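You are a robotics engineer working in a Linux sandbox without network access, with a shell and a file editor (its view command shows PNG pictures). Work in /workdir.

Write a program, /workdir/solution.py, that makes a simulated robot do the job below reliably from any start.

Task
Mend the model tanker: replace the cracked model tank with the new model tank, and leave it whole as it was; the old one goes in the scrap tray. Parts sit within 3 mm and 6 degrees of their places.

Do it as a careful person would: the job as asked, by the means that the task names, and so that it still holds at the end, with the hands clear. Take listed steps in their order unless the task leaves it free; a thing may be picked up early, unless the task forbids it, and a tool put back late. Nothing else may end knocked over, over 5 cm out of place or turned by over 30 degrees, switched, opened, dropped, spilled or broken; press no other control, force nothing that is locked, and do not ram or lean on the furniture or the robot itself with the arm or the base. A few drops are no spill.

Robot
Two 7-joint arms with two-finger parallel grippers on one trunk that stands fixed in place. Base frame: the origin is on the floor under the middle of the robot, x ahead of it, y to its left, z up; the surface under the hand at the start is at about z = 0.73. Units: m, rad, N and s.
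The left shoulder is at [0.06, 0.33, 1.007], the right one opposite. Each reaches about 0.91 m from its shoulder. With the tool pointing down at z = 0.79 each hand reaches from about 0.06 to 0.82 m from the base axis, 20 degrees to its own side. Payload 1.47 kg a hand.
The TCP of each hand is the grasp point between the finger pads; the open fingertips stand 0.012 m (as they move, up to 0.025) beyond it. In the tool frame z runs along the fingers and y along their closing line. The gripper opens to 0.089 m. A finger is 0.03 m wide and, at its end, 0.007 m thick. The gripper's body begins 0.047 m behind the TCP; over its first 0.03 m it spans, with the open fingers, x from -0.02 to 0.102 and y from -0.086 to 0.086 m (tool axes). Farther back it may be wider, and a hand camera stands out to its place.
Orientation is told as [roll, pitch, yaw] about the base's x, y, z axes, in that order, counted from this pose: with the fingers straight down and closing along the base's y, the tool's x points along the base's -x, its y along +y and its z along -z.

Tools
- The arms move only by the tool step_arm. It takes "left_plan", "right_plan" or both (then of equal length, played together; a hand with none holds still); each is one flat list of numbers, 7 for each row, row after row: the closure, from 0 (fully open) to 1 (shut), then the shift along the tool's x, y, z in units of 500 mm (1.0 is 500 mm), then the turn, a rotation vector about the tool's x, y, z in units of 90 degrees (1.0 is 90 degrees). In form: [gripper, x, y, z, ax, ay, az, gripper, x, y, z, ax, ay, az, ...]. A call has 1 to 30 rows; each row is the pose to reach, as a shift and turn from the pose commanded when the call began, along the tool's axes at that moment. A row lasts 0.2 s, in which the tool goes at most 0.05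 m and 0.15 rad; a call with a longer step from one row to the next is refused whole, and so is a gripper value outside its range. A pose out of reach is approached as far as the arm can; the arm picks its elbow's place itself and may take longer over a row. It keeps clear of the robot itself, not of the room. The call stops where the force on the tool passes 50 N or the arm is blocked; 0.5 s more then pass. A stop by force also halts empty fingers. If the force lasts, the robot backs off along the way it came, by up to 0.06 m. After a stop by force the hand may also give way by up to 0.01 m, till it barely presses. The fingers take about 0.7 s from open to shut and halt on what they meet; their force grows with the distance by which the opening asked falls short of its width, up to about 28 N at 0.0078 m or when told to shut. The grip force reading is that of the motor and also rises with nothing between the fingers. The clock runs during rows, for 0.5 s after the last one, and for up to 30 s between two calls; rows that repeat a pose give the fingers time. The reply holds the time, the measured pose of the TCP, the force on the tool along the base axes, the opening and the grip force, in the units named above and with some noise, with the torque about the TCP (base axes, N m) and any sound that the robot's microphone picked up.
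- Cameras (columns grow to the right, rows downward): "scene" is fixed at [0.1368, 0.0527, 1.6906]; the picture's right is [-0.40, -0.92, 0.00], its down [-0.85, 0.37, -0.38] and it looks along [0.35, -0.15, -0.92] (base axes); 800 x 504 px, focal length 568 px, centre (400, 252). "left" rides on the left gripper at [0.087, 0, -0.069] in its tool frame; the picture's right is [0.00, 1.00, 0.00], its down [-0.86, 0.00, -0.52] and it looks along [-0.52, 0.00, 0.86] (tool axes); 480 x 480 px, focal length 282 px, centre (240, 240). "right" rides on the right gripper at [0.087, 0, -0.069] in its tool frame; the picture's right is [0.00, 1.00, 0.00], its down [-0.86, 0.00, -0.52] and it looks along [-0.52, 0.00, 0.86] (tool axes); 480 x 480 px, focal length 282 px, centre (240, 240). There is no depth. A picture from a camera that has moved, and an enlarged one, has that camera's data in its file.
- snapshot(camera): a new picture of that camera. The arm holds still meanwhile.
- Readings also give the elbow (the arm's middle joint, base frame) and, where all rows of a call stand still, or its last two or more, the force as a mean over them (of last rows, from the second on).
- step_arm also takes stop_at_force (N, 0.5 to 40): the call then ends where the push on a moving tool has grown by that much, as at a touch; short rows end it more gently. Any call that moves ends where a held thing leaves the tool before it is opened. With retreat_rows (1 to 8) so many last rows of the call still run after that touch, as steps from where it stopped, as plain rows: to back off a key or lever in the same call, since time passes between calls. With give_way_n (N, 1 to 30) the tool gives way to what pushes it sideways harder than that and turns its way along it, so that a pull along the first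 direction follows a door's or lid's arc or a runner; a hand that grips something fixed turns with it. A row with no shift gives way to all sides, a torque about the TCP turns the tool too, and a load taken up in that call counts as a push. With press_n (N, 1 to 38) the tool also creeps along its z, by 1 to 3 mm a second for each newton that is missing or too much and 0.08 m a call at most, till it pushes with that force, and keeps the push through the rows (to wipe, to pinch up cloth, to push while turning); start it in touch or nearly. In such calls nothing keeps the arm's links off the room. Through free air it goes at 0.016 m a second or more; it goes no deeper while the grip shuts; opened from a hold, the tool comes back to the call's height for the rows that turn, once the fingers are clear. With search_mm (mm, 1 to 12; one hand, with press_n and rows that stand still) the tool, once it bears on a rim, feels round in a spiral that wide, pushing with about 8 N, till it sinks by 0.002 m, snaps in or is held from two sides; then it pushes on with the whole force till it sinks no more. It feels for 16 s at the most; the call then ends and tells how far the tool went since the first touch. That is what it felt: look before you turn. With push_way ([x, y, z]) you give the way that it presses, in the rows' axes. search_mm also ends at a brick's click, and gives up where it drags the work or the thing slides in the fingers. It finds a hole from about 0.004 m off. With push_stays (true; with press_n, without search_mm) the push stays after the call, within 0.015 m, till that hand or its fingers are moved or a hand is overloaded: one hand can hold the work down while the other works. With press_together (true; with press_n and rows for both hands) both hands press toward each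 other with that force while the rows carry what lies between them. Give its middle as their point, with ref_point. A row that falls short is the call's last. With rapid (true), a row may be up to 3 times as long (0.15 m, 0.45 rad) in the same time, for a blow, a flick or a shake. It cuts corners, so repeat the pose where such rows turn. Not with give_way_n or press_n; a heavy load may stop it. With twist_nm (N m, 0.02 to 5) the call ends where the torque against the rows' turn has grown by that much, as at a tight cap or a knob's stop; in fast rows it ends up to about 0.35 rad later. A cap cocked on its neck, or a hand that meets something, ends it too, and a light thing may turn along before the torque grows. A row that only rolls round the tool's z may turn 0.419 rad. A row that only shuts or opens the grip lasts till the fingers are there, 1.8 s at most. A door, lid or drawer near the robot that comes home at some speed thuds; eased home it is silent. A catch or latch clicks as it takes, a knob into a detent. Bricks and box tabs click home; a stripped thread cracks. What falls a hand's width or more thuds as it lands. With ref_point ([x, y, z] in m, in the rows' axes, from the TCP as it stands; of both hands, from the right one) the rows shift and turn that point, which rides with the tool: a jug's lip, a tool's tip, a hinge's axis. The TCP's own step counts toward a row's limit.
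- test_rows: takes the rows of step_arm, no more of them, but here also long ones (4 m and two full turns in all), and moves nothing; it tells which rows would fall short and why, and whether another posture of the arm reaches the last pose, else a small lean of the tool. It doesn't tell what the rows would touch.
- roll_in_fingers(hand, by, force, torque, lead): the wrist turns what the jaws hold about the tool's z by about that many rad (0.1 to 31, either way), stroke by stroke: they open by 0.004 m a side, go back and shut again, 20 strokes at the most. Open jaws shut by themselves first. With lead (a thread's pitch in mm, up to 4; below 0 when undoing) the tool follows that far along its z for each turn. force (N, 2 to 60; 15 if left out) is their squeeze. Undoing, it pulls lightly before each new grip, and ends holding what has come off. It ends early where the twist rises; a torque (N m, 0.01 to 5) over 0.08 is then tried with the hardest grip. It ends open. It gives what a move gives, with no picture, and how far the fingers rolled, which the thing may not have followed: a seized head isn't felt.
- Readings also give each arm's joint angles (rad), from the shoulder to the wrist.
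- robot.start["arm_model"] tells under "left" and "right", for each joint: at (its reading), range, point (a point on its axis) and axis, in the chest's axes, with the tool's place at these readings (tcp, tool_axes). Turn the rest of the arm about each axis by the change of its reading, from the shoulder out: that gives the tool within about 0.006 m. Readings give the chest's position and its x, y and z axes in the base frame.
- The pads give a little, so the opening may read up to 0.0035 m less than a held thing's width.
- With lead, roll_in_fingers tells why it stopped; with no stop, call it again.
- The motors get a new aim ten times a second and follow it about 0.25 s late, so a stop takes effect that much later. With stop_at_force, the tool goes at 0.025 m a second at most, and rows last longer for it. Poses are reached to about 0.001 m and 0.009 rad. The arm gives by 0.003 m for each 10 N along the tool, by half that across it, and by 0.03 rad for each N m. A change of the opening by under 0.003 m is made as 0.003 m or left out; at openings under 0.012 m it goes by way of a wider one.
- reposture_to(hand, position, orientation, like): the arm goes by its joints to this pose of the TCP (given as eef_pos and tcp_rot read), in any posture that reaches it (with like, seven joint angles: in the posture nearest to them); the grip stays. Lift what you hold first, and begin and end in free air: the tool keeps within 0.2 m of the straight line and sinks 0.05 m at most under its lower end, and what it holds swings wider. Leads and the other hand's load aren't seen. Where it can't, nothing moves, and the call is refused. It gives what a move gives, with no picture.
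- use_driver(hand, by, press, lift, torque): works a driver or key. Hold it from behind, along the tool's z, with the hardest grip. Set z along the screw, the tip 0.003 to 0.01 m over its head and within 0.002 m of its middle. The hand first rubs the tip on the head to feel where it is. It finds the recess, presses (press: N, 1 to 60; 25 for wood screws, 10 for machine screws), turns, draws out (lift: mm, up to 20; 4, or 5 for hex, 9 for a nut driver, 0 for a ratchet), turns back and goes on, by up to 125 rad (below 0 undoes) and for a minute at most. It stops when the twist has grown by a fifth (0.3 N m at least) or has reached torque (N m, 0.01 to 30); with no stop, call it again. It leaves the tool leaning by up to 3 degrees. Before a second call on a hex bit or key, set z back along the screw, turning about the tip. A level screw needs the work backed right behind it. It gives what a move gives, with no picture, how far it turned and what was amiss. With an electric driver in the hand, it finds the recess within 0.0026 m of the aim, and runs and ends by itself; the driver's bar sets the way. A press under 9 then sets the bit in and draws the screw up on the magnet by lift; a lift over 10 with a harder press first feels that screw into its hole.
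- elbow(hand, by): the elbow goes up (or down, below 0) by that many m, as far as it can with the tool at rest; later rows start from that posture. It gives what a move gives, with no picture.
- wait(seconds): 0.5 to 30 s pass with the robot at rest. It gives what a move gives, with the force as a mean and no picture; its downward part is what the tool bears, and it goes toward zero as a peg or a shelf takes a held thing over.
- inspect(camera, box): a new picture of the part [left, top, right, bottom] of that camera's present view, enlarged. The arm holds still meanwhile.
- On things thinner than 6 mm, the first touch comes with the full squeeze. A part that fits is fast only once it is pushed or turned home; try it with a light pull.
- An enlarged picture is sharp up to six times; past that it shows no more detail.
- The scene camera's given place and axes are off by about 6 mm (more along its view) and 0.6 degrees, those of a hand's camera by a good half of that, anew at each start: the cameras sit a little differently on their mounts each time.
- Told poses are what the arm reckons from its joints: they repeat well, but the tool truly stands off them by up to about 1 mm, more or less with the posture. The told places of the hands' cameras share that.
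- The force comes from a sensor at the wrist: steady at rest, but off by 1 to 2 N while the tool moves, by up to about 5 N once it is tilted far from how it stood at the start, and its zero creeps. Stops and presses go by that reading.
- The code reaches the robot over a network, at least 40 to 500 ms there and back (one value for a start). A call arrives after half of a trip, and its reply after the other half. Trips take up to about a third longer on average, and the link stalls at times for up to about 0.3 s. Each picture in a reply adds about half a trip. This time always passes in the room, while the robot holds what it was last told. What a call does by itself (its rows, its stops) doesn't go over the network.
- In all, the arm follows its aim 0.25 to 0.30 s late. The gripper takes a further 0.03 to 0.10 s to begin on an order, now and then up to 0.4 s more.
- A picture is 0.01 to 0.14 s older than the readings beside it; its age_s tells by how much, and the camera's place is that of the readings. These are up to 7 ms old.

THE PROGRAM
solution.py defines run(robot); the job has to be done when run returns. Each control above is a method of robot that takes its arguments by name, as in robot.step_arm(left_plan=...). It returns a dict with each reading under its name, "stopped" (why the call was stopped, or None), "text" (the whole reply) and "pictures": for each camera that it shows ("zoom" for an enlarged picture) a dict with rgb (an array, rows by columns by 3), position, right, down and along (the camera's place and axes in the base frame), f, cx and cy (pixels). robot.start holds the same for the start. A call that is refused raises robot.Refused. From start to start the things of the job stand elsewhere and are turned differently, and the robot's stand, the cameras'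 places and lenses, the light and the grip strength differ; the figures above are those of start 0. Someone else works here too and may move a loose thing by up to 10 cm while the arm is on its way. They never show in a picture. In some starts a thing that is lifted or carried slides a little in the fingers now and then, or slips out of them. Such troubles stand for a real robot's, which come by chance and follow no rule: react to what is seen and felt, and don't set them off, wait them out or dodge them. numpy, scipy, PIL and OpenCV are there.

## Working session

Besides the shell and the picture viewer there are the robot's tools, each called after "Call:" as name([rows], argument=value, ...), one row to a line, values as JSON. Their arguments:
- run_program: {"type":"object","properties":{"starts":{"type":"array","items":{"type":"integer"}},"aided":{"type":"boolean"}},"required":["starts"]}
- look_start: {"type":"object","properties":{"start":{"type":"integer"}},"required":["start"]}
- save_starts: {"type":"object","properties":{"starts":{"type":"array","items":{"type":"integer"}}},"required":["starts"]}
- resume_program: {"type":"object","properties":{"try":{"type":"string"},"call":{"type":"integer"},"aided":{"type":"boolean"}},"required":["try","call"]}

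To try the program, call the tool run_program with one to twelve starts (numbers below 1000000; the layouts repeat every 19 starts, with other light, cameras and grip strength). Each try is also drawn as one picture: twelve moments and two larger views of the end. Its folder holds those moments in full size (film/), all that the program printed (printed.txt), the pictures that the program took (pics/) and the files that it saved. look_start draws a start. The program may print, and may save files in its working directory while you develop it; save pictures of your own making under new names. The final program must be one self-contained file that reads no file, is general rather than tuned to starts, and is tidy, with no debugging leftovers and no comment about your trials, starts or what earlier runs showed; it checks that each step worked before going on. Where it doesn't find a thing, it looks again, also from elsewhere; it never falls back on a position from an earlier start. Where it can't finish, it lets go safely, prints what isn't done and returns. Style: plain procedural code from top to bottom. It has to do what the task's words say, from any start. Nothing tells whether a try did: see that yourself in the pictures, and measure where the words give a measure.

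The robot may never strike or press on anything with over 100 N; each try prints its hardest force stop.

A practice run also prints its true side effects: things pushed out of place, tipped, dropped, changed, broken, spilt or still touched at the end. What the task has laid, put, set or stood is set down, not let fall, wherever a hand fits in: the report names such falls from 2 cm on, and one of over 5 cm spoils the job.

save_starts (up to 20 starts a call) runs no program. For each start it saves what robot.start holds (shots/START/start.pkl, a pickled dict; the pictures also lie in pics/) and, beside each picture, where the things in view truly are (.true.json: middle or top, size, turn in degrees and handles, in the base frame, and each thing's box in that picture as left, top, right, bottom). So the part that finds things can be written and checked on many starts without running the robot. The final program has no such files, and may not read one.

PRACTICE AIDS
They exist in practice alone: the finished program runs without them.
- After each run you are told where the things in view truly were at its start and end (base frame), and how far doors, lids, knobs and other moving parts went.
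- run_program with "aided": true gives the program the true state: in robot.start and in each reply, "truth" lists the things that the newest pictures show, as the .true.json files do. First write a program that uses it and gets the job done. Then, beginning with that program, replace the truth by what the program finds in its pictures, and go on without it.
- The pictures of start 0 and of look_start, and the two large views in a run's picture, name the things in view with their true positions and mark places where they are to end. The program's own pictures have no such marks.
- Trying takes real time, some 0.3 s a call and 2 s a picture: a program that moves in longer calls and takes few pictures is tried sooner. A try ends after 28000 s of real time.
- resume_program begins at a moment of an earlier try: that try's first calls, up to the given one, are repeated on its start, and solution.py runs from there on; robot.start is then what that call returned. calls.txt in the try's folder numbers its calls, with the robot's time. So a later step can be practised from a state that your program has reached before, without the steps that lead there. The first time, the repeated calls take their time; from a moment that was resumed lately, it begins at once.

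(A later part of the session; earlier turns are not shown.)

View /workdir/v/a.png

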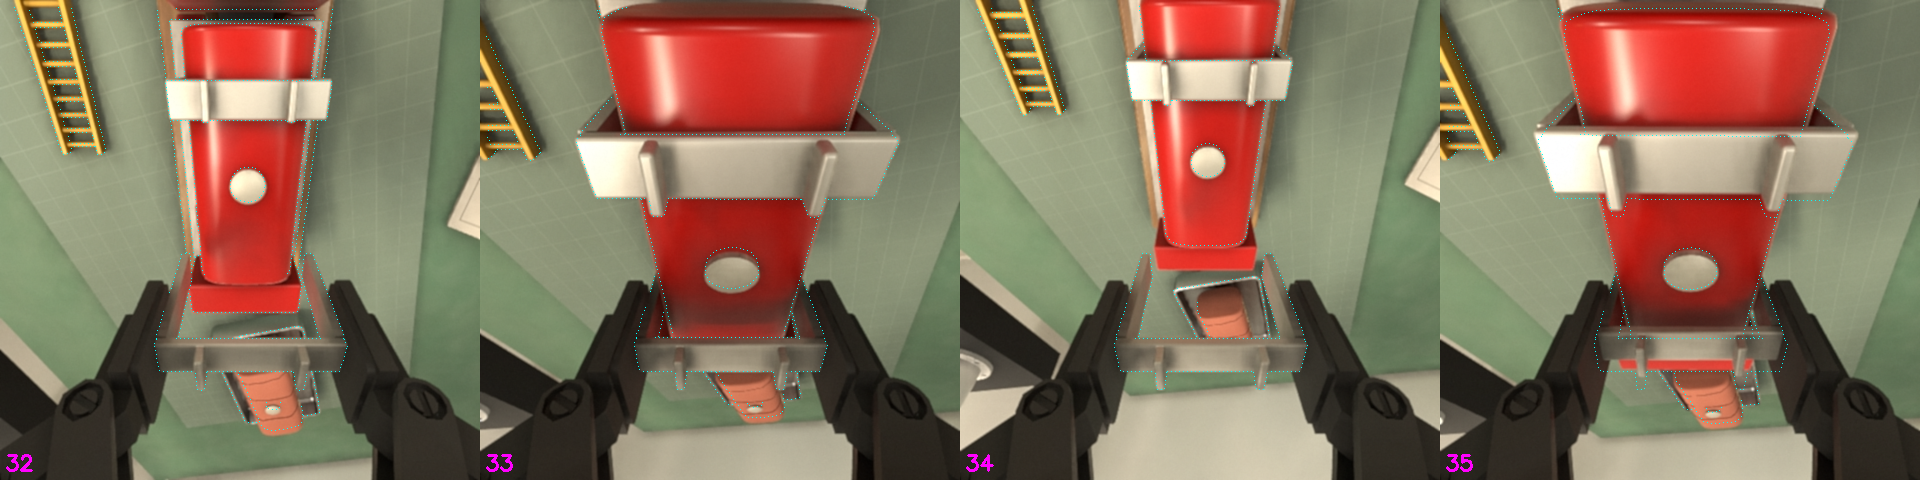

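```bash
cd /workdir; wc -l src/*.py dev/*.py; cat src/a_shapes.py src/b_vision.py src/c_find.py
```

```text
   201 src/a_shapes.py
   113 src/b_vision.py
   138 src/c_find.py
   183 src/d_arms.py
   149 src/e_things.py
   136 src/f_plan.py
   277 src/g_hands.py
    44 src/h_run.py
    41 src/z_dev.py
    76 dev/ba.py
    85 dev/base.py
     7 dev/build.py
    19 dev/col.py
     6 dev/ed.py
    51 dev/fing.py
    12 dev/geo.py
    41 dev/lib.py
     9 dev/mont.py
    11 dev/montp.py
    25 dev/rect.py
     9 dev/show.py
    15 dev/t0.py
    24 dev/t1.py
    20 dev/t2.py
    24 dev/t3.py
    27 dev/t4.py
    24 dev/t5.py
    17 dev/t6.py
    24 dev/t7.py
   125 dev/vis0.py
     8 dev/x1.py
    13 dev/x2.py
     7 dev/x3.py
    16 dev/x4.py
  1977 total
"""Mend the model tanker: swap its cracked tank for the new one.

The ladder and the two straps are taken off and stood on the board, the cracked
tank goes into the scrap tray, the new tank into the pocket of the deck, and the
straps and the ladder go back. Things are found by their colours in the pictures
of the hand cameras and measured by fitting their outlines to the edges there.

Lengths are in mm, angles in rad, and poses are 4 x 4 matrices.
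"""
import itertools
import re
from types import SimpleNamespace as Record

import cv2
import numpy as np
from numpy.linalg import inv, norm
from scipy.ndimage import gaussian_filter1d
from scipy.spatial import cKDTree
from scipy.spatial.transform import Rotation


# ---------------------------------------------------------------------------
# Poses
# ---------------------------------------------------------------------------

def frame(shift=(0, 0, 0), turn=(0, 0, 0)):
    """The pose with this position and rotation vector."""
    pose = np.eye(4)
    pose[:3, :3] = Rotation.from_rotvec(turn).as_matrix()
    pose[:3, 3] = shift
    return pose


def change(start, end):
    """Shift and rotation vector (six numbers) from one pose to another, in the first one's axes."""
    step = inv(start) @ end
    return np.r_[step[:3, 3], Rotation.from_matrix(step[:3, :3]).as_rotvec()]


def moved(pose, step):
    """The pose after a step of six numbers in its own axes."""
    return pose @ frame(step[:3], step[3:])


def raised(pose, by):
    return frame((0, 0, by)) @ pose


def apply(pose, points):
    return points @ pose[:3, :3].T + pose[:3, 3]


def wrap(angle):
    return (angle + np.pi) % (2 * np.pi) - np.pi


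def agree(one, other, shift, turn):
    """Whether two poses differ by less than this shift and this turn."""
    step = change(one, other)
    return norm(step[:3]) < shift and norm(step[3:]) < turn


def squared(pose):
    """The pose with its steepest axis made exactly vertical, if it nearly is."""
    axis = np.argmax(abs(pose[2, :3]))
    lean = np.cross(pose[:3, axis] * np.sign(pose[2, axis]), (0, 0, 1))
    return pose @ frame(turn=lean @ pose[:3, :3] * (norm(lean) < 0.03))


HALF_TURN = frame(turn=(0, 0, np.pi))
POINT_DOWN = np.diag([-1.0, 1.0, -1.0, 1.0])


# ---------------------------------------------------------------------------
# Shapes: each is a list of convex solids, with z up from its foot and x along the tanker
# ---------------------------------------------------------------------------

DIRECTIONS = np.array([d for d in itertools.product(range(-2, 3), repeat=3) if max(map(abs, d)) == 2], float)
DIRECTIONS /= norm(DIRECTIONS, axis=1, keepdims=True)


def solid(points, colour, traced=True):
    """The hull of some points. One that isn't traced only hides what lies behind it."""
    return Record(points=points, colour=colour, traced=traced, extent=(points @ DIRECTIONS.T).max(0))


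def pair(points, colour, traced=True):
    """A solid and its mirror image on the other side."""
    return [solid(points * [1, side, 1], colour, traced) for side in (1, -1)]


def rounded(points, radius):
    return (np.array(points, float)[:, None] + DIRECTIONS * radius).reshape(-1, 3)


def box(xs, ys, zs, radius=0):
    corners = np.array(list(itertools.product(*[(low + radius, high - radius) for low, high in (xs, ys, zs)])), float)
    return rounded(corners, radius) if radius else corners


def lattice(xs, ys, zs, step=8):
    """Points that fill a box."""
    axes = [np.linspace(low, high, int(np.ceil((high - low) / step)) + 1) for low, high in (xs, ys, zs)]
    return np.stack(np.meshgrid(*axes), axis=-1).reshape(-1, 3)


def disc(radius, z, count=24):
    around = np.arange(count) * 2 * np.pi / count
    return np.c_[radius * np.cos(around), radius * np.sin(around), np.full(count, z)]


def plate(half_x, half_y, radius, zs):
    """A flat box with rounded corners."""
    return (box((radius - half_x, half_x - radius), (radius - half_y, half_y - radius), zs)[:, None]
            + disc(radius, 0, 16)).reshape(-1, 3)


def chassis_shape():
    cab_side = [(-124.9, 47), (-124.9, 70.7), (-116.7, 94.2), (-73.2, 94.2), (-73.2, 47)]
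    shape = [solid(box((-147.6, 111.6), (-50, 50), (0, 13), 1.2), 'wood'),
             solid(box((-131, 74), (-36.5, 36.5), (14, 40)), 'black', traced=False),
             solid(box((-66, 90), (-36, 36), (41, 51)), 'deck'),
             solid(box((-50.5, 50.5), (-15.6, 15.6), (51.02, 51.03)), 'shade'),
             solid(rounded([(x, y, z) for x, z in cab_side for y in (-31.7, 31.7)], 3), 'red'),
             solid(box((-109.7, -101.1), (-21.9, 21.9), (95.8, 102.8), 2.1), 'blue'),
             solid(box((66.2, 90.1), (-34.9, 34.9), (50.9, 85.4), 2.6), 'red')]
    for x in (-36, 36):
        shape += pair(box((x - 7.4, x + 7.4), (27.2, 31.6), (51.02, 51.03)), 'black')
    shape += pair(box((-125.1, -72.9), (34.8, 34.9), (60.8, 66.4)), 'white')
    return shape + pair(box((70.2, 86.4), (35, 35.1), (54, 81.3)), 'white')


def tank_shape(colour):
    circle = disc(1, 0, 48)[:, :2]
    section = np.sign(circle) * abs(circle) ** 0.55
    body = [np.c_[np.full(48, end * x), section * (27 - inset, 21.1 - inset) + (0, 27.8)]
            for end in (-1, 1) for x, inset in ((57.4, 0), (59.2, 0.75), (59.9, 2.5))]
    cap = [disc(8, 48.6), disc(8, 51.2), disc(4.8, 52.6), disc(0.5, 53.4)]
    return [solid(np.vstack(body), colour), solid(np.vstack(cap), 'white'),
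            solid(box((-50.1, 50.1), (-15, 15), (0, 7)), 'black')]


def strap_shape():
    return ([solid(box((-6.9, 6.9), (-31.15, 31.15), (49.4, 52.9), 0.8), 'silver')]
            + pair(box((-6.9, 6.9), (27.5, 31.15), (0, 49.4)), 'silver')
            + pair(box((-6.8, 6.8), (14.8, 17.4), (51.9, 59.4), 0.7), 'silver'))


def ladder_shape():
    rung = np.vstack([disc(1.2, y, 12) for y in (-12, 12)])[:, [0, 2, 1]]
    return (pair(box((-65.8, 65.8), (11.1, 14), (0, 9.8), 0.45), 'yellow')
            + [solid(rung + (x, 0, 5.1), 'yellow') for x in range(-60, 61, 10)])


def tray_shape():
    return [solid(plate(84.8, 49.6, 8, (22.4, 22.5)), 'tin'), solid(plate(80, 45, 6, (0, 4)), 'tin', traced=False)]


def tip_depth(opening):
    """How far the fingertips stand beyond the TCP; they swing on links."""
    return np.sqrt(55 ** 2 - (opening / 2 - 9) ** 2) - 30


def gripper_shape(opening):
    """Fingers, their links and the gripper's body, in the tool frame."""
    tip = np.array([0, opening / 2, tip_depth(opening)])
    pad = plate(14.3, 18.5, 1.7, (0.17, 1.88))[:, [0, 2, 1]] + tip - (0, 0, 18.5)
    back = plate(16.55, 18, 2.6, (1.88, 6.93))[:, [0, 2, 1]] + tip - (0, 0, 18)
    rib = box((-10.05, 10.05), (6.93, 12.8), (-45, -12.6)) + tip
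    inner = np.vstack([box((-19, 19), (2, 19), (-60, -42)) + tip, box((-19, 19), (10, 70), (-80, -70))])
    outer = np.vstack([box((-10, 10), (8, 19), (-60, -42)), box((-10, 10), (35, 55), (-75, -57))]) + tip
    return (pair(pad, 'black') + pair(back, 'black') + pair(rib, 'black')
            + pair(inner, 'black', traced=False) + pair(outer, 'black', traced=False)
            + [solid(box((-20, 20), (-60, 60), (-80, -46)), 'white', traced=False)])


def gripper_points(opening):
    """Points on all that could bump into something: fingers, links, camera and wrist."""
    tip = np.array([0, opening / 2, tip_depth(opening)])
    half = np.vstack([lattice((-16.5, 16.5), (0, 7), (-36, 0), 12) + tip,
                      lattice((-10, 10), (13, 13), (-13, -13)) + tip,
                      lattice((-19, 19), (2, 22), (-42, -42)) + tip,
                      lattice((-12, 12), (22, 42), (-55, -55)) + tip,
                      lattice((-20, 20), (0, 70), (-47, -47), 12),
                      lattice((20, 104), (0, 30), (-47, -47), 12),
                      lattice((112, 112), (0, 30), (-90, -60), 15),
                      lattice((-48, 48), (0, 48), (-190, -90), 50)])
    return np.vstack([half, half * (1, -1, 1)])


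def corners_of(shape):
    return np.vstack([part.points for part in shape])


def ray_lengths(part, origins, rays):
    """How many times its own length each ray goes before it enters a solid; inf where it misses."""
    slope = rays @ DIRECTIONS.T
    length = (part.extent - origins @ DIRECTIONS.T) / np.where(abs(slope) < 1e-12, 1e-12, slope)
    enter = np.where(slope < -1e-12, length, -np.inf).max(1)
    leave = np.where(slope >= -1e-12, length, np.inf).min(1)
    return np.where((enter <= leave) & (leave > 0), enter, np.inf)


# ---------------------------------------------------------------------------
# Measuring a pose from the edges in a picture
# ---------------------------------------------------------------------------

def project(view, points):
    """Pixels of points that are given in the camera's axes."""
    return points[..., :2] / np.maximum(points[..., 2:], 1) * view.f + view.centre


def sample(image, pixels):
    pixels = pixels.astype(np.float32)
    return cv2.remap(image, pixels[..., 0], pixels[..., 1], cv2.INTER_LINEAR)


def outline(view, shape, pose, others, spacing=6):
    """Points on the visible outlines of a shape (camera axes), and the outward normals in the picture.

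    The pose and those of the others, pairs of shape and pose, are in the camera's axes.
    """
    points, normals, owners = [], [], []
    for index, part in enumerate(shape):
        corners = apply(pose, part.points)
        if not part.traced or corners[:, 2].min() < 10:
            continue
        hull = cv2.convexHull(project(view, corners).astype(np.float32), returnPoints=False)[:, 0]
        corners = corners[np.r_[hull, hull[0]]]
        pixels = project(view, corners)
        sides = np.diff(pixels, axis=0)
        run = np.r_[0, np.cumsum(norm(sides, axis=1))]
        at = np.arange(spacing / 2, run[-1], spacing)
        rays = np.c_[corners[:, :2], np.ones(len(corners))] / corners[:, 2:]
        x, y, nearness = (np.interp(at, run, column) for column in rays.T)
        along = sides[np.searchsorted(run, at) - 1]
        points += list(np.c_[x, y, np.ones(len(at))] / nearness[:, None])
        normals += list(along[:, ::-1] * (1, -1) / norm(along, axis=1, keepdims=True))
        owners += [index] * len(at)
    points, normals, owners = np.reshape(points, (-1, 3)), np.reshape(normals, (-1, 2)), np.array(owners, int)
    pixels = project(view, points)
    keep = ((pixels > 6) & (pixels < np.array(view.rgb.shape[1::-1]) - 7)).all(1)
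    colours = np.array([part.colour for part in shape])[owners]
    aside = np.c_[normals, np.zeros(len(points))] * points[:, 2:] * 2 / view.f
    for other_shape, other_pose in [(shape, pose)] + others:
        back = inv(other_pose)
        for index, part in enumerate(other_shape):
            test = np.flatnonzero(keep & ((owners != index) | (other_shape is not shape)))
            outer, inner = ((ray_lengths(part, back[:3, 3], (points[test] + side * aside[test]) @ back[:3, :3].T) - 1)
                            * points[test, 2] for side in (1, -1))
            blends_in = (colours[test] == part.colour) & (outer < 12)
            keep[test] = (np.minimum(outer, inner) > -2) & ~blends_in
    return points[keep], normals[keep], colours[keep]


def edge_evidence(view, shape, pose, others, reach=26):
    """For each outline point: how a step of the pose moves it along its normal, and the
    offsets (mm) and strengths of the picture's edges there, and the size of a pixel."""
    points, normals, colours = outline(view, shape, pose, others)
    if len(points) == 0:
        return np.zeros((0, 6)), np.zeros((0, 2 * reach + 1)), np.zeros((0, 2 * reach + 1)), np.zeros(0)
    steps = np.arange(-reach - 4, reach + 5.0)
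    lines = project(view, points)[:, None] + normals[:, None] * steps[:, None]
    along = normals[:, None, ::-1] * (1, -1)
    profiles = np.mean([sample(view.rgb, lines + along * k) for k in range(-2, 3)], axis=0)
    slope = norm(gaussian_filter1d(profiles, 1.0, axis=1, order=1), axis=2)
    before, here, after = slope[:, 3:-5], slope[:, 4:-4], slope[:, 5:-3]
    peak = (here > before) & (here >= after) & (here > 2.5)
    offsets = steps[4:-4] + np.clip(0.5 * (before - after) / (before - 2 * here + after - 1e-9), -0.5, 0.5)
    pixel = points[:, 2] / view.f
    push = np.c_[normals, -(normals * points[:, :2]).sum(1) / points[:, 2]] @ pose[:3, :3]
    levers = np.c_[push, np.cross(apply(inv(pose), points), push)]
    return levers, offsets * pixel[:, None], np.where(peak, here / (here + 12), 0), pixel


def best_grid_step(levers, strengths, pixel, spread):
    """The step in the three freest directions that brings most of the outline onto edges."""
    sway = spread * np.sqrt((levers ** 2).mean(0))
    freest = np.argsort(-sway)[:3]
    steps = np.zeros((15 ** 3, 6))
    steps[:, freest] = np.array(list(itertools.product(np.linspace(-2, 2, 15), repeat=3))) * spread[freest]
    cell = max(1.0, 0.17 * sway.max() / np.median(pixel))
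    strengths = np.pad(np.minimum(gaussian_filter1d(strengths, cell, axis=1) * cell * 2.5, 0.7), ((0, 0), (1, 1)))
    width = strengths.shape[1]
    columns = np.clip(np.rint(steps @ levers.T / pixel).astype(int) + width // 2, 0, width - 1)
    score = strengths[np.arange(len(pixel)), columns].mean(1)
    return steps[np.argmax(score * (1 - 0.01 * ((steps / spread) ** 2).sum(1)))]


def fit(shape, guess, spread, cameras):
    """The pose near the guess that suits the edges best, and the share of the outline found on edges.

    spread: how far the guess may be off, as six numbers in its own axes.
    cameras: for each picture its view, its pose and what else stands there (shapes and poses).
    """
    pose, spread = guess, np.array(spread, float)
    for stage, slack in enumerate((1.2, 0.8, 0.4, 0.25)):
        evidence = [edge_evidence(view, shape, inv(eye) @ pose, [(s, inv(eye) @ p) for s, p in others])
                    for view, eye, others in cameras]
        levers, offsets, strengths, pixel = (np.concatenate(column) for column in zip(*evidence))
        if len(pixel) < 15:
            return guess, 0.0
        step = best_grid_step(levers, strengths, pixel, spread) if stage == 0 else np.zeros(6)
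        rows = np.arange(len(pixel))
        for width in np.geomspace(slack, slack / 2, 4):
            width = np.maximum(width, 0.7 * pixel)
            weights = strengths * np.exp(-0.5 * ((offsets - (levers @ step)[:, None]) / width[:, None]) ** 2)
            chosen = weights.argmax(1)
            weighted = levers.T * weights[rows, chosen] / (2 * width) ** 2
            step = np.linalg.solve(weighted @ levers + np.diag(spread ** -2),
                                   weighted @ offsets[rows, chosen] - change(guess, pose) / spread ** 2)
        pose = moved(pose, step)
    on_edge = (strengths > 0) & (abs(offsets - (levers @ step)[:, None]) < np.maximum(0.8 * pixel, 0.3)[:, None])
    return pose, on_edge.any(1).mean()


# ---------------------------------------------------------------------------
# Finding things by their colours
# ---------------------------------------------------------------------------

# Ranges of hue (degrees), saturation and lightness, counted from the board's own colour.
COLOURS = {'red': ((-30, 7), (0.36, 9), (-9, 9)),
           'pink': ((4, 38), (0.4, 0.95), (-9, 9)),
           'wood': ((12, 48), (0.25, 0.7), (-1, 0.4)),
           'yellow': ((46, 88), (0.35, 9), (-9, 9)),
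           'blue': ((-130, -65), (0.25, 9), (-9, 9)),
           'silver': ((-95, 5), (0.07, 0.3), (-0.3, 9)),
           'tin': ((-100, 0), (0.07, 0.3), (-1, 9)),
           'board': ((-999, 999), (-1, 0.07), (-0.8, 0.4))}
CELL = 4.0
GROUND = np.stack(np.meshgrid(np.arange(200, 1000, CELL), np.arange(-650, 650, CELL), indexing='ij'), axis=-1)


def camera_of(view):
    return view.tool @ view.arm.mount


def pixels_of(view, points):
    return project(view, apply(inv(camera_of(view)), points))


def uncovered(view, bodies):
    """1 where the picture isn't covered by any of these shapes at their poses, else 0."""
    mask = np.ones(view.rgb.shape[:2], np.float32)
    for shape, pose in bodies:
        for part in shape:
            corners = apply(inv(camera_of(view)) @ pose, part.points)
            if corners[:, 2].min() > 1:
                cv2.fillConvexPoly(mask, cv2.convexHull(np.rint(project(view, corners)).astype(np.int32)), 0)
    return cv2.erode(mask, np.ones((5, 5), np.uint8))


def sort_colours(view, level):
    """Gives the view a map for each colour. The board's tint is followed from picture to picture."""
    logs = np.log(cv2.GaussianBlur(view.rgb, (0, 0), 1.0) + 6)
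    tints = np.dstack([logs[..., 0] - logs[..., 1], logs[..., 1] - logs[..., 2], logs.mean(2)])
    middle = GROUND[50:150:2, 90:-90:2]
    pixels = pixels_of(view, np.dstack([middle, np.full(middle.shape[:2], level)]))
    seen = sample(tints, pixels)[sample(uncovered(view, view.own), pixels) > 0.99]
    if view.arm.tint is None:
        view.arm.tint = np.median(seen, axis=0)
    for _ in range(4):
        alike = seen[norm(seen[:, :2] - view.arm.tint[:2], axis=1) < 0.045]
        if len(alike) > 100:
            view.arm.tint = np.median(alike, axis=0)
    red, yellow, light = np.moveaxis(tints - view.arm.tint, 2, 0)
    saturation = np.hypot(red, yellow)
    measures = np.degrees(np.arctan2(yellow, red)), saturation, light
    view.colours = {}
    for name, ranges in COLOURS.items():
        shares = [np.clip(np.minimum(value - low, high - value) / blur + 0.5, 0, 1)
                  for value, (low, high), blur in zip(measures, ranges, (8, 0.25 * saturation + 0.01, 0.15))]
        view.colours[name] = np.prod(shares, axis=0).astype(np.float32)


def ground_map(views, masks, colour, ground, height):
    """How much of a colour the pictures show at these places, all taken to lie at one height."""
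    total, count = 0, 1e-6
    for view, mask in zip(views, masks):
        pixels = pixels_of(view, np.dstack([ground, np.full(ground.shape[:2], height)]))
        blur = 1.5 * view.f / max(camera_of(view)[2, 3] - height, 100)
        total = total + sample(cv2.GaussianBlur(view.colours[colour] * mask, (0, 0), blur), pixels)
        count = count + sample(mask, pixels)
    return total / np.maximum(count, 1)


def top_view(shape, stance):
    """A grid of points over a shape in this stance, dropped onto it, and the colour met by each."""
    corners = apply(stance, corners_of(shape))
    axes = [np.arange(low - 10, high + 10, 2.3) for low, high in zip(corners.min(0)[:2], corners.max(0))]
    points = np.array(list(itertools.product(*axes, [200.0])))
    back = inv(stance)
    drops = np.array([ray_lengths(part, apply(back, points), -back[None, :3, 2]) for part in shape])
    met = np.isfinite(drops.min(0))
    points[met, 2] -= drops.min(0)[met]
    return points, np.where(met, np.array([part.colour for part in shape])[drops.argmin(0)], '')


def colour_marks(shape, stance):
    """For each telling colour of a shape: points that show it from above, and points around them that don't."""
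    points, colours = top_view(shape, stance)
    marks = {}
    for colour in sorted(set(colours) & set(COLOURS)):
        inside = points[colours == colour]
        gap, nearest = cKDTree(inside[:, :2]).query(points[:, :2])
        around = np.c_[points[:, :2], inside[nearest, 2]][(gap > 4) & (gap < 10)]
        marks[colour] = [np.random.default_rng(0).permutation(group)[:60] for group in (inside, around)]
    return marks


def scan(marks, views, masks, level, ground, count):
    """The likeliest upright poses, on this part of the ground, of the thing with these marks."""
    edge = 45
    rows, columns = ground.shape[:2]
    maps, best, best_yaw = {}, np.full((rows, columns), -1.0), np.zeros((rows, columns))
    for yaw in np.radians(np.arange(0, 360, 5)):
        score = np.zeros((rows, columns), np.float32)
        for colour, groups in marks.items():
            for points, sign in zip(groups, (1, -1)):
                for x, y, z in np.rint(apply(frame(turn=(0, 0, yaw)), points) / (CELL, CELL, 8)).astype(int):
                    if (colour, z) not in maps:
                        maps[colour, z] = np.pad(ground_map(views, masks, colour, ground, level + 8 * z), edge)
                    score += maps[colour, z][edge + x:edge + x + rows, edge + y:edge + y + columns] * (sign / len(points))
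        best_yaw[score > best] = yaw
        best = np.maximum(best, score)
    poses, top = [], best.max()
    while len(poses) < count and best.max() > max(0.6 * top, 0.05):
        cell = np.unravel_index(best.argmax(), best.shape)
        poses.append(frame((*ground[cell], level), (0, 0, best_yaw[cell])))
        best[norm(ground - ground[cell], axis=2) < 14] = -1
    return poses


def likeness(shape, pose, cameras):
    """The share of a shape that shows its proper colours, less half the share of its surroundings that does."""
    totals, counts = np.zeros(2), np.zeros(2)
    for view, eye, others in cameras:
        corners = project(view, apply(inv(eye) @ pose, corners_of(shape)))
        low, high = np.clip([corners.min(0) - 12, corners.max(0) + 12], 0, view.rgb.shape[0] - 1)
        pixels = np.random.default_rng(0).uniform(low, high, (900, 2))
        rays = np.c_[(pixels - view.centre) / view.f, np.ones(len(pixels))]
        depths = [ray_lengths(part, back[:3, 3], rays @ back[:3, :3].T)
                  for parts, back in [(s, inv(p) @ eye) for s, p in [(shape, pose)] + others] for part in parts]
        first = np.where(np.isfinite(np.min(depths, axis=0)), np.argmin(depths, axis=0), -1)
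        area = np.prod(high - low) / len(pixels)
        for colour in {part.colour for part in shape} & set(COLOURS):
            shown = sample(view.colours[colour], pixels[None])[0]
            inside = np.isin(first, [index for index, part in enumerate(shape) if part.colour == colour])
            totals += area * np.array([shown[inside].sum(), shown[first < 0].sum()])
            counts += area * np.array([inside.sum(), (first < 0).sum()])
    inside, around = totals / np.maximum(counts, 150)
    return inside - around / 2
```

```bash
cd /workdir; cat src/d_arms.py src/e_things.py
```

```text
# ---------------------------------------------------------------------------
# Arms and cameras. Here and below, a step that fails raises RuntimeError.
# ---------------------------------------------------------------------------

FULLY_OPEN = 89.0
REACH = 636
ROW_UNITS = np.array([500, 500, 500, np.pi / 2, np.pi / 2, np.pi / 2])


def tool_pose(reply, name):
    turn = Rotation.from_euler('xyz', reply[name + '_tcp_rot']).as_rotvec()
    return frame(np.multiply(reply[name + '_eef_pos'], 1000), turn) @ POINT_DOWN


def camera_pose(picture):
    axes = np.c_[picture['right'], picture['down'], picture['along']]
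    return frame(np.multiply(picture['position'], 1000), Rotation.from_matrix(axes).as_rotvec())


def new_arm(start, name, heard):
    """pose is the tool's measured pose and aim the commanded one; told_mount and mount are the
    camera's told and true places on the tool."""
    pose = tool_pose(start, name)
    mount = inv(pose) @ camera_pose(start['pictures'][name])
    shoulder = np.add(start['chest position'], start['arm_model'][name]['point'][0]) * 1000
    return Record(name=name, side=np.sign(shoulder[1]), shoulder=shoulder, on=None, pose=pose, aim=pose,
                  opening=start[name + '_opening'] * 1000, asked=FULLY_OPEN, holds=None, heard=heard,
                  force=np.zeros(3), told_mount=mount, mount=None, looks=1, tint=None, resting=False)


def stretch(arm, pose):
    """The distance from shoulder to wrist with the tool at this pose; the arm is straight at 649."""
    way = pose[:3, 3] - 247 * pose[:3, 2] - arm.shoulder
    along = way @ pose[:3, 2]
    return np.hypot(norm(way - along * pose[:3, 2]) - 76, along)


def bearing(arm, pose):
    """The direction of the wrist from the shoulder."""
    way = pose[:3, 3] - 247 * pose[:3, 2] - arm.shoulder
    return np.arctan2(way[1], way[0])


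def wrist_turn(arm, pose):
    """The angle of the last joint: 0 with the camera on the far side, and never to pass through pi."""
    return wrap(np.arctan2(-pose[0, 1], pose[1, 1]) + np.pi - bearing(arm, pose))


def hand_pose(position, camera_side, lean=0.0):
    """Fingers down, the camera toward the bearing camera_side, and leaning so that it looks more steeply."""
    return frame(position, (0, 0, camera_side + np.pi)) @ frame(turn=(0, lean, 0)) @ POINT_DOWN


def drawn_in(arm, pose, limit=REACH):
    """The pose, shifted toward the shoulder if it needs more stretch than this."""
    while stretch(arm, pose) > limit:
        pose = frame(np.r_[arm.shoulder[:2] - pose[:2, 3], 0] / 400) @ pose
    return pose


def poses_between(arm, start, end, pace):
    """The rows of a way that is as straight as the reach allows, turning the way round that the wrist allows."""
    swing = wrist_turn(arm, end) + bearing(arm, end) - wrist_turn(arm, start) - bearing(arm, start)
    lean = change(frame(turn=(0, 0, swing)) @ start, end)[3:]
    shift = end[:3, 3] - start[:3, 3]
    count = int(max(norm(shift) / pace, (abs(swing) + norm(lean)) / min(0.13, 0.02 * pace))) + 1
    limit = max(REACH, stretch(arm, start), stretch(arm, end)) + 0.5
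    poses = []
    for share in np.arange(1, count + 1) / count:
        pose = frame(turn=(0, 0, swing * share)) @ start @ frame(turn=lean * share)
        pose[:3, 3] = start[:3, 3] + shift * share
        poses.append(drawn_in(arm, pose, limit))
    return poses


def has_reached(arm, target, slack):
    """Whether the tool is at the target, but for some slack and for what the arm gives under its load."""
    slack += 1.3 * norm(arm.force)
    return agree(arm.pose, target, slack, slack / 90)


def listen(arm, reply):
    """Notes the sounds of the straps' catches: a snap as one takes, a pop as one lets go."""
    for line in reply['text'].splitlines():
        if line.startswith('heard'):
            arm.heard += re.findall('snap|pop', line)


def take_readings(arm, reply):
    arm.pose = tool_pose(reply, arm.name)
    arm.force = np.array(reply[arm.name + '_wrist_force'])
    arm.opening = reply[arm.name + '_opening'] * 1000
    listen(arm, reply)
    trace(arm, reply)  #DEV
    if reply['stopped'] or not has_reached(arm, arm.aim, 4):
        arm.aim = arm.pose


def play(robot, arm, poses, **options):
    """Runs the rows. Tells whether they ended at a touch that was asked for."""
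    arm.resting = False
    for first in range(0, len(poses), 24):
        batch = poses[first:first + 24]
        closure = np.clip(1 - arm.asked / FULLY_OPEN, 0, 1)
        rows = [np.r_[closure, change(arm.aim, pose) / ROW_UNITS] for pose in batch]
        reply = robot.step_arm(**{arm.name + '_plan': np.concatenate(rows).tolist()}, **options)
        arm.aim = batch[-1]
        take_readings(arm, reply)
        if arm.holds and (arm.opening < arm.holds.width - 5 or 'left the' in (reply['stopped'] or '')):
            lost, arm.holds = arm.holds, None
            lost.pose, lost.on, lost.found = arm.pose @ lost.pose, None, False
            raise RuntimeError(f'the {lost.name} slipped out of the fingers')
        if reply['stopped']:
            if options and 'as was asked' in reply['stopped']:
                return True
            raise RuntimeError(reply['stopped'])
        if not has_reached(arm, batch[-1], 8):
            raise RuntimeError(f'the {arm.name} hand fell short of its aim')
    return False


def move(robot, arm, *targets, pace=40, **options):
    """Goes in straight lines through the targets, by at most pace in a row."""
    poses = []
    for start, end in zip((arm.aim,) + targets, targets):
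        poses += poses_between(arm, start, end, pace)
    return play(robot, arm, poses, **options)


def set_opening(robot, arm, opening):
    arm.asked = min(opening, FULLY_OPEN)
    play(robot, arm, [arm.aim])


def raise_elbow(robot, arm):
    """Goes by the joints to a posture with the elbow straight above the arm, and so clear of the walls."""
    pose = hand_pose(arm.shoulder + (460, -110 * arm.side, 73), -1.2 * arm.side)
    like = [-arm.side * bearing(arm, pose), 0, 0, 1.74, 0, 1.42, arm.side * wrist_turn(arm, pose)]
    reply = robot.reposture_to(hand=arm.name, position=(pose[:3, 3] / 1000).tolist(), like=np.array(like).tolist(),
                               orientation=Rotation.from_matrix((pose @ POINT_DOWN)[:3, :3]).as_euler('xyz').tolist())
    arm.aim, arm.resting = pose, False
    take_readings(arm, reply)


def picture_view(arm, picture):
    """own: the shapes and poses of the gripper and of what it holds."""
    tool = camera_pose(picture) @ inv(arm.told_mount)
    held = [(arm.holds.shape, tool @ arm.holds.pose)] if arm.holds else []
    return Record(rgb=picture['rgb'].astype(np.float32), f=picture['f'], arm=arm, tool=tool,
                  centre=np.array([picture['cx'], picture['cy']]) - 0.5,
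                  own=[(gripper_shape(arm.opening), tool)] + held)


def snapshot(robot, arm):
    """A picture of the hand's camera. The place told with it is finer than the tool's own reading."""
    reply = robot.snapshot(camera=arm.name)
    if 'heard' in reply['text']: log('SNAPSHOT', reply['text'])  #DEV
    picture = reply['pictures'][arm.name]
    arm.looks += 1
    told = inv(arm.pose) @ camera_pose(picture)
    arm.told_mount = moved(arm.told_mount, change(arm.told_mount, told) / arm.looks)
    view = picture_view(arm, picture)
    arm.aim = moved(arm.aim, change(arm.aim, view.tool) / 2)
    keep(view)  #DEV
    return view


def calibrate(robot, arm):
    """Finds how the camera truly sits on the gripper, from the outlines of the open fingers."""
    views = [snapshot(robot, arm)]
    for part in ([0, 245, 200, 445], [280, 245, 480, 445]):
        views.append(picture_view(arm, robot.inspect(camera=arm.name, box=part)['pictures']['zoom']))
    fingers = [solid(apply(inv(arm.told_mount), part.points), part.colour, part.traced)
               for part in gripper_shape(arm.opening)]
    offset, support = np.eye(4), 0
    for spread, chosen in (((4, 4, 7), views[:1]), ((2, 2, 3), views[:1]), ((2, 2, 2), views[1:])):
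        offset, support = fit(fingers, offset, spread + (0.006,) * 3, [(view, np.eye(4), []) for view in chosen])
    log('calibrate', arm.name, deg(change(np.eye(4), inv(offset))), round(support, 2))  #DEV
    if support < 0.5:
        raise RuntimeError(f'the {arm.name} camera does not show the fingers clearly')
    arm.mount = arm.told_mount @ inv(offset)


# ---------------------------------------------------------------------------
# Knowing where the things are
# ---------------------------------------------------------------------------

TABLE, BOARD = 730.0, 9.0


def new_thing(name, shape, on=None, pose=None, **details):
    """pose is counted from what the thing is on: the chassis, the tray, an arm or, if None, the floor."""
    corners = corners_of(shape)
    return Record(name=name, shape=shape, on=on, pose=pose, found=on is not None, placed=False,
                  marks=colour_marks(shape, np.eye(4)), bulk=lattice(*zip(corners.min(0), corners.max(0))), **details)


def new_job(robot):
    """Of a part: width is measured between the fingers, grip is the height of their pads' middle and
    lowest that of their tips; peg is the corner that enters its seat first, at the slant (roll, pitch)."""
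    chassis = new_thing('chassis', chassis_shape())
    tray = new_thing('scrap tray', tray_shape())
    tank = dict(width=54.1, grip=30, lowest=19.5, peg=(50.1, 15), slant=(0.1, 0.05))
    strap = dict(width=62.3, grip=40, lowest=20, peg=(6.9, 0), slant=(0, 0.2))
    old = new_thing('cracked tank', tank_shape('pink'), chassis, frame((0, 0, 45)),
                    home=tray, seat=frame((0, 0, 4)), **tank)
    new = new_thing('new tank', tank_shape('red'), home=chassis, seat=old.pose, **tank)
    straps = [new_thing(name, strap_shape(), chassis, seat, home=chassis, seat=seat, **strap)
              for name, seat in (('front strap', frame((-36, 0, 45))), ('rear strap', frame((36, 0, 45))))]
    ladder = new_thing('ladder', ladder_shape(), chassis, frame((0, 0, 98)), home=chassis, seat=frame((0, 0, 98)),
                       width=28, grip=5, lowest=2, peg=(0, 0), slant=(0, 0))
    parts = [old, new, *straps, ladder]
    heard = []
    return Record(robot=robot, arms=[new_arm(robot.start, name, heard) for name in ('left', 'right')], heard=heard,
                  chassis=chassis, tray=tray, straps=straps, parts=parts, things=[chassis, tray] + parts,
                  level=TABLE + BOARD, board=None, free=None, surveys=0)


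def where(thing):
    return thing.pose if thing.on is None else where(thing.on) @ thing.pose


def put_on(thing, carrier, pose):
    thing.on, thing.pose = carrier, pose if carrier is None else inv(where(carrier)) @ pose


def held(job, thing):
    return any(arm.holds is thing for arm in job.arms)


def other_arm(job, arm):
    return next(other for other in job.arms if other is not arm)


def bodies(job, but=None):
    """Shapes and poses of all that stands in a known place, but for one thing and what is on it."""
    return [(thing.shape, where(thing)) for thing in job.things
            if thing.found and (thing.on is None or thing.on is not but and thing.on.pose is not None)
            and thing is not but and not held(job, thing)]


def cells_of(points):
    cells = np.rint((points[..., :2] - GROUND[0, 0]) / CELL).astype(int)
    return tuple(np.moveaxis(np.clip(cells, 0, np.array(GROUND.shape[:2]) - 1), -1, 0))


def ground_near(points, margin):
    (top, bottom), (left, right) = cells_of(np.array([points.min(0) - margin, points.max(0) + margin]))
    return GROUND[top:bottom + 1, left:right + 1]


def grounded(job, thing, pose):
    """The pose let down, or raised, onto the board."""
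    return raised(pose, job.level - apply(pose, corners_of(thing.shape))[:, 2].min())


def judge(job, thing, guess, spread, views):
    """How well the thing fits the pictures near this guess, from 0 to 1, and its pose there."""
    others = bodies(job, thing) + [(part.shape, guess @ part.pose) for part in job.parts if part.on is thing]
    cameras = [(view, camera_of(view), view.own + others) for view in views]
    pose, support = fit(thing.shape, guess, spread, cameras)
    like = likeness(thing.shape, pose, cameras)
    log('   judge', thing.name, '%.2f %.2f' % (support, like), 'at', short(pose), 'moved', deg(change(guess, pose)))  #DEV
    return support * np.sqrt(max(like, 0)), pose


def candidates(job, thing, views, ground):
    """Poses on the board at which the pictures show the thing's colours."""
    masks = [uncovered(view, view.own + bodies(job, thing)) for view in views]
    poses = scan(thing.marks, views, masks, job.level, ground, 4)
    if thing.pose is not None and thing is not job.chassis:
        poses = [pose if pose[:3, 0] @ where(thing)[:3, 0] > 0 else pose @ HALF_TURN for pose in poses]
    return [pose for pose in poses if job.board[cells_of(pose[:3, 3])]]


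def locate(job, thing, views, anywhere=False):
    """Measures the thing where it is believed to be, or else looks for it nearby. Tells whether it is seen."""
    trials = []
    if thing.pose is not None:
        guess = where(thing) if thing.on else grounded(job, thing, squared(thing.pose))
        trials.append((*judge(job, thing, guess, (2, 2, 1.2, 0.003, 0.003, 0.02), views), thing.on))
    if not trials or trials[0][0] < 0.65:
        ground = ground_near(GROUND[job.board], 0) if anywhere else ground_near(where(thing)[None, :2, 3], 230)
        for guess in candidates(job, thing, views, ground):
            score, pose = judge(job, thing, guess, (5, 4, 1.5, 0.003, 0.003, 0.04), views)
            trials.append((score - 0.03, pose, None))
    score, pose, carrier = max(trials, key=lambda trial: trial[0], default=(0, None, None))
    thing.found = score > 0.28
    if thing.found:
        put_on(thing, carrier, pose)
        thing.placed = thing.placed and carrier is not None
        if thing is job.chassis:
            job.level += (pose[2, 3] - job.level) / 4
    log('locate', thing.name, '%.2f' % score, short(pose), versus(thing, pose))  #DEV
    return thing.found


def measure_hold(view):
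    """Measures how the held part sits in the fingers; it may have slid."""
    thing = view.arm.holds
    cameras = [(view, camera_of(view), view.own[:1])]
    believed = view.tool @ thing.pose
    fits = [fit(thing.shape, believed @ frame((x, 0, z)), (1.2, 0.2, 1, 0.003, 0.03, 0.003), cameras)
            for x in range(-8, 9, 4) for z in range(-12, 13, 3)]
    pose, support = max(fits, key=lambda fitted: fitted[1] - norm(change(believed, fitted[0])) / 200)
    log('hold', thing.name, [round(float(support), 2)], deg(change(thing.pose, inv(view.tool) @ pose)))  #DEV
    thing.pose = inv(view.tool) @ pose
    view.own[1] = (thing.shape, pose)


def look(job, arm):
    view = snapshot(job.robot, arm)
    sort_colours(view, job.level)
    if arm.holds:
        measure_hold(view)
    return view


def map_board(job, views):
    """Notes which cells of the ground belong to the board, and on which of them nothing stands."""
    masks = [uncovered(view, view.own + bodies(job)) for view in views]
    job.free = ground_map(views, masks, 'board', GROUND, job.level) > 0.5
    patches = cv2.morphologyEx(job.free.astype(np.uint8), cv2.MORPH_OPEN, np.ones((7, 7), np.uint8))
    count, labels, stats, _ = cv2.connectedComponentsWithStats(patches)
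    if count < 2:
        raise RuntimeError('the board is not to be seen')
    large = np.flatnonzero(stats[1:, cv2.CC_STAT_AREA] > stats[1:, cv2.CC_STAT_AREA].max() / 5) + 1
    hull = cv2.convexHull(cv2.findNonZero(np.isin(labels, large).astype(np.uint8)))
    job.board = cv2.fillConvexPoly(np.zeros_like(patches), hull, 1) > 0
    job.free &= job.board
```

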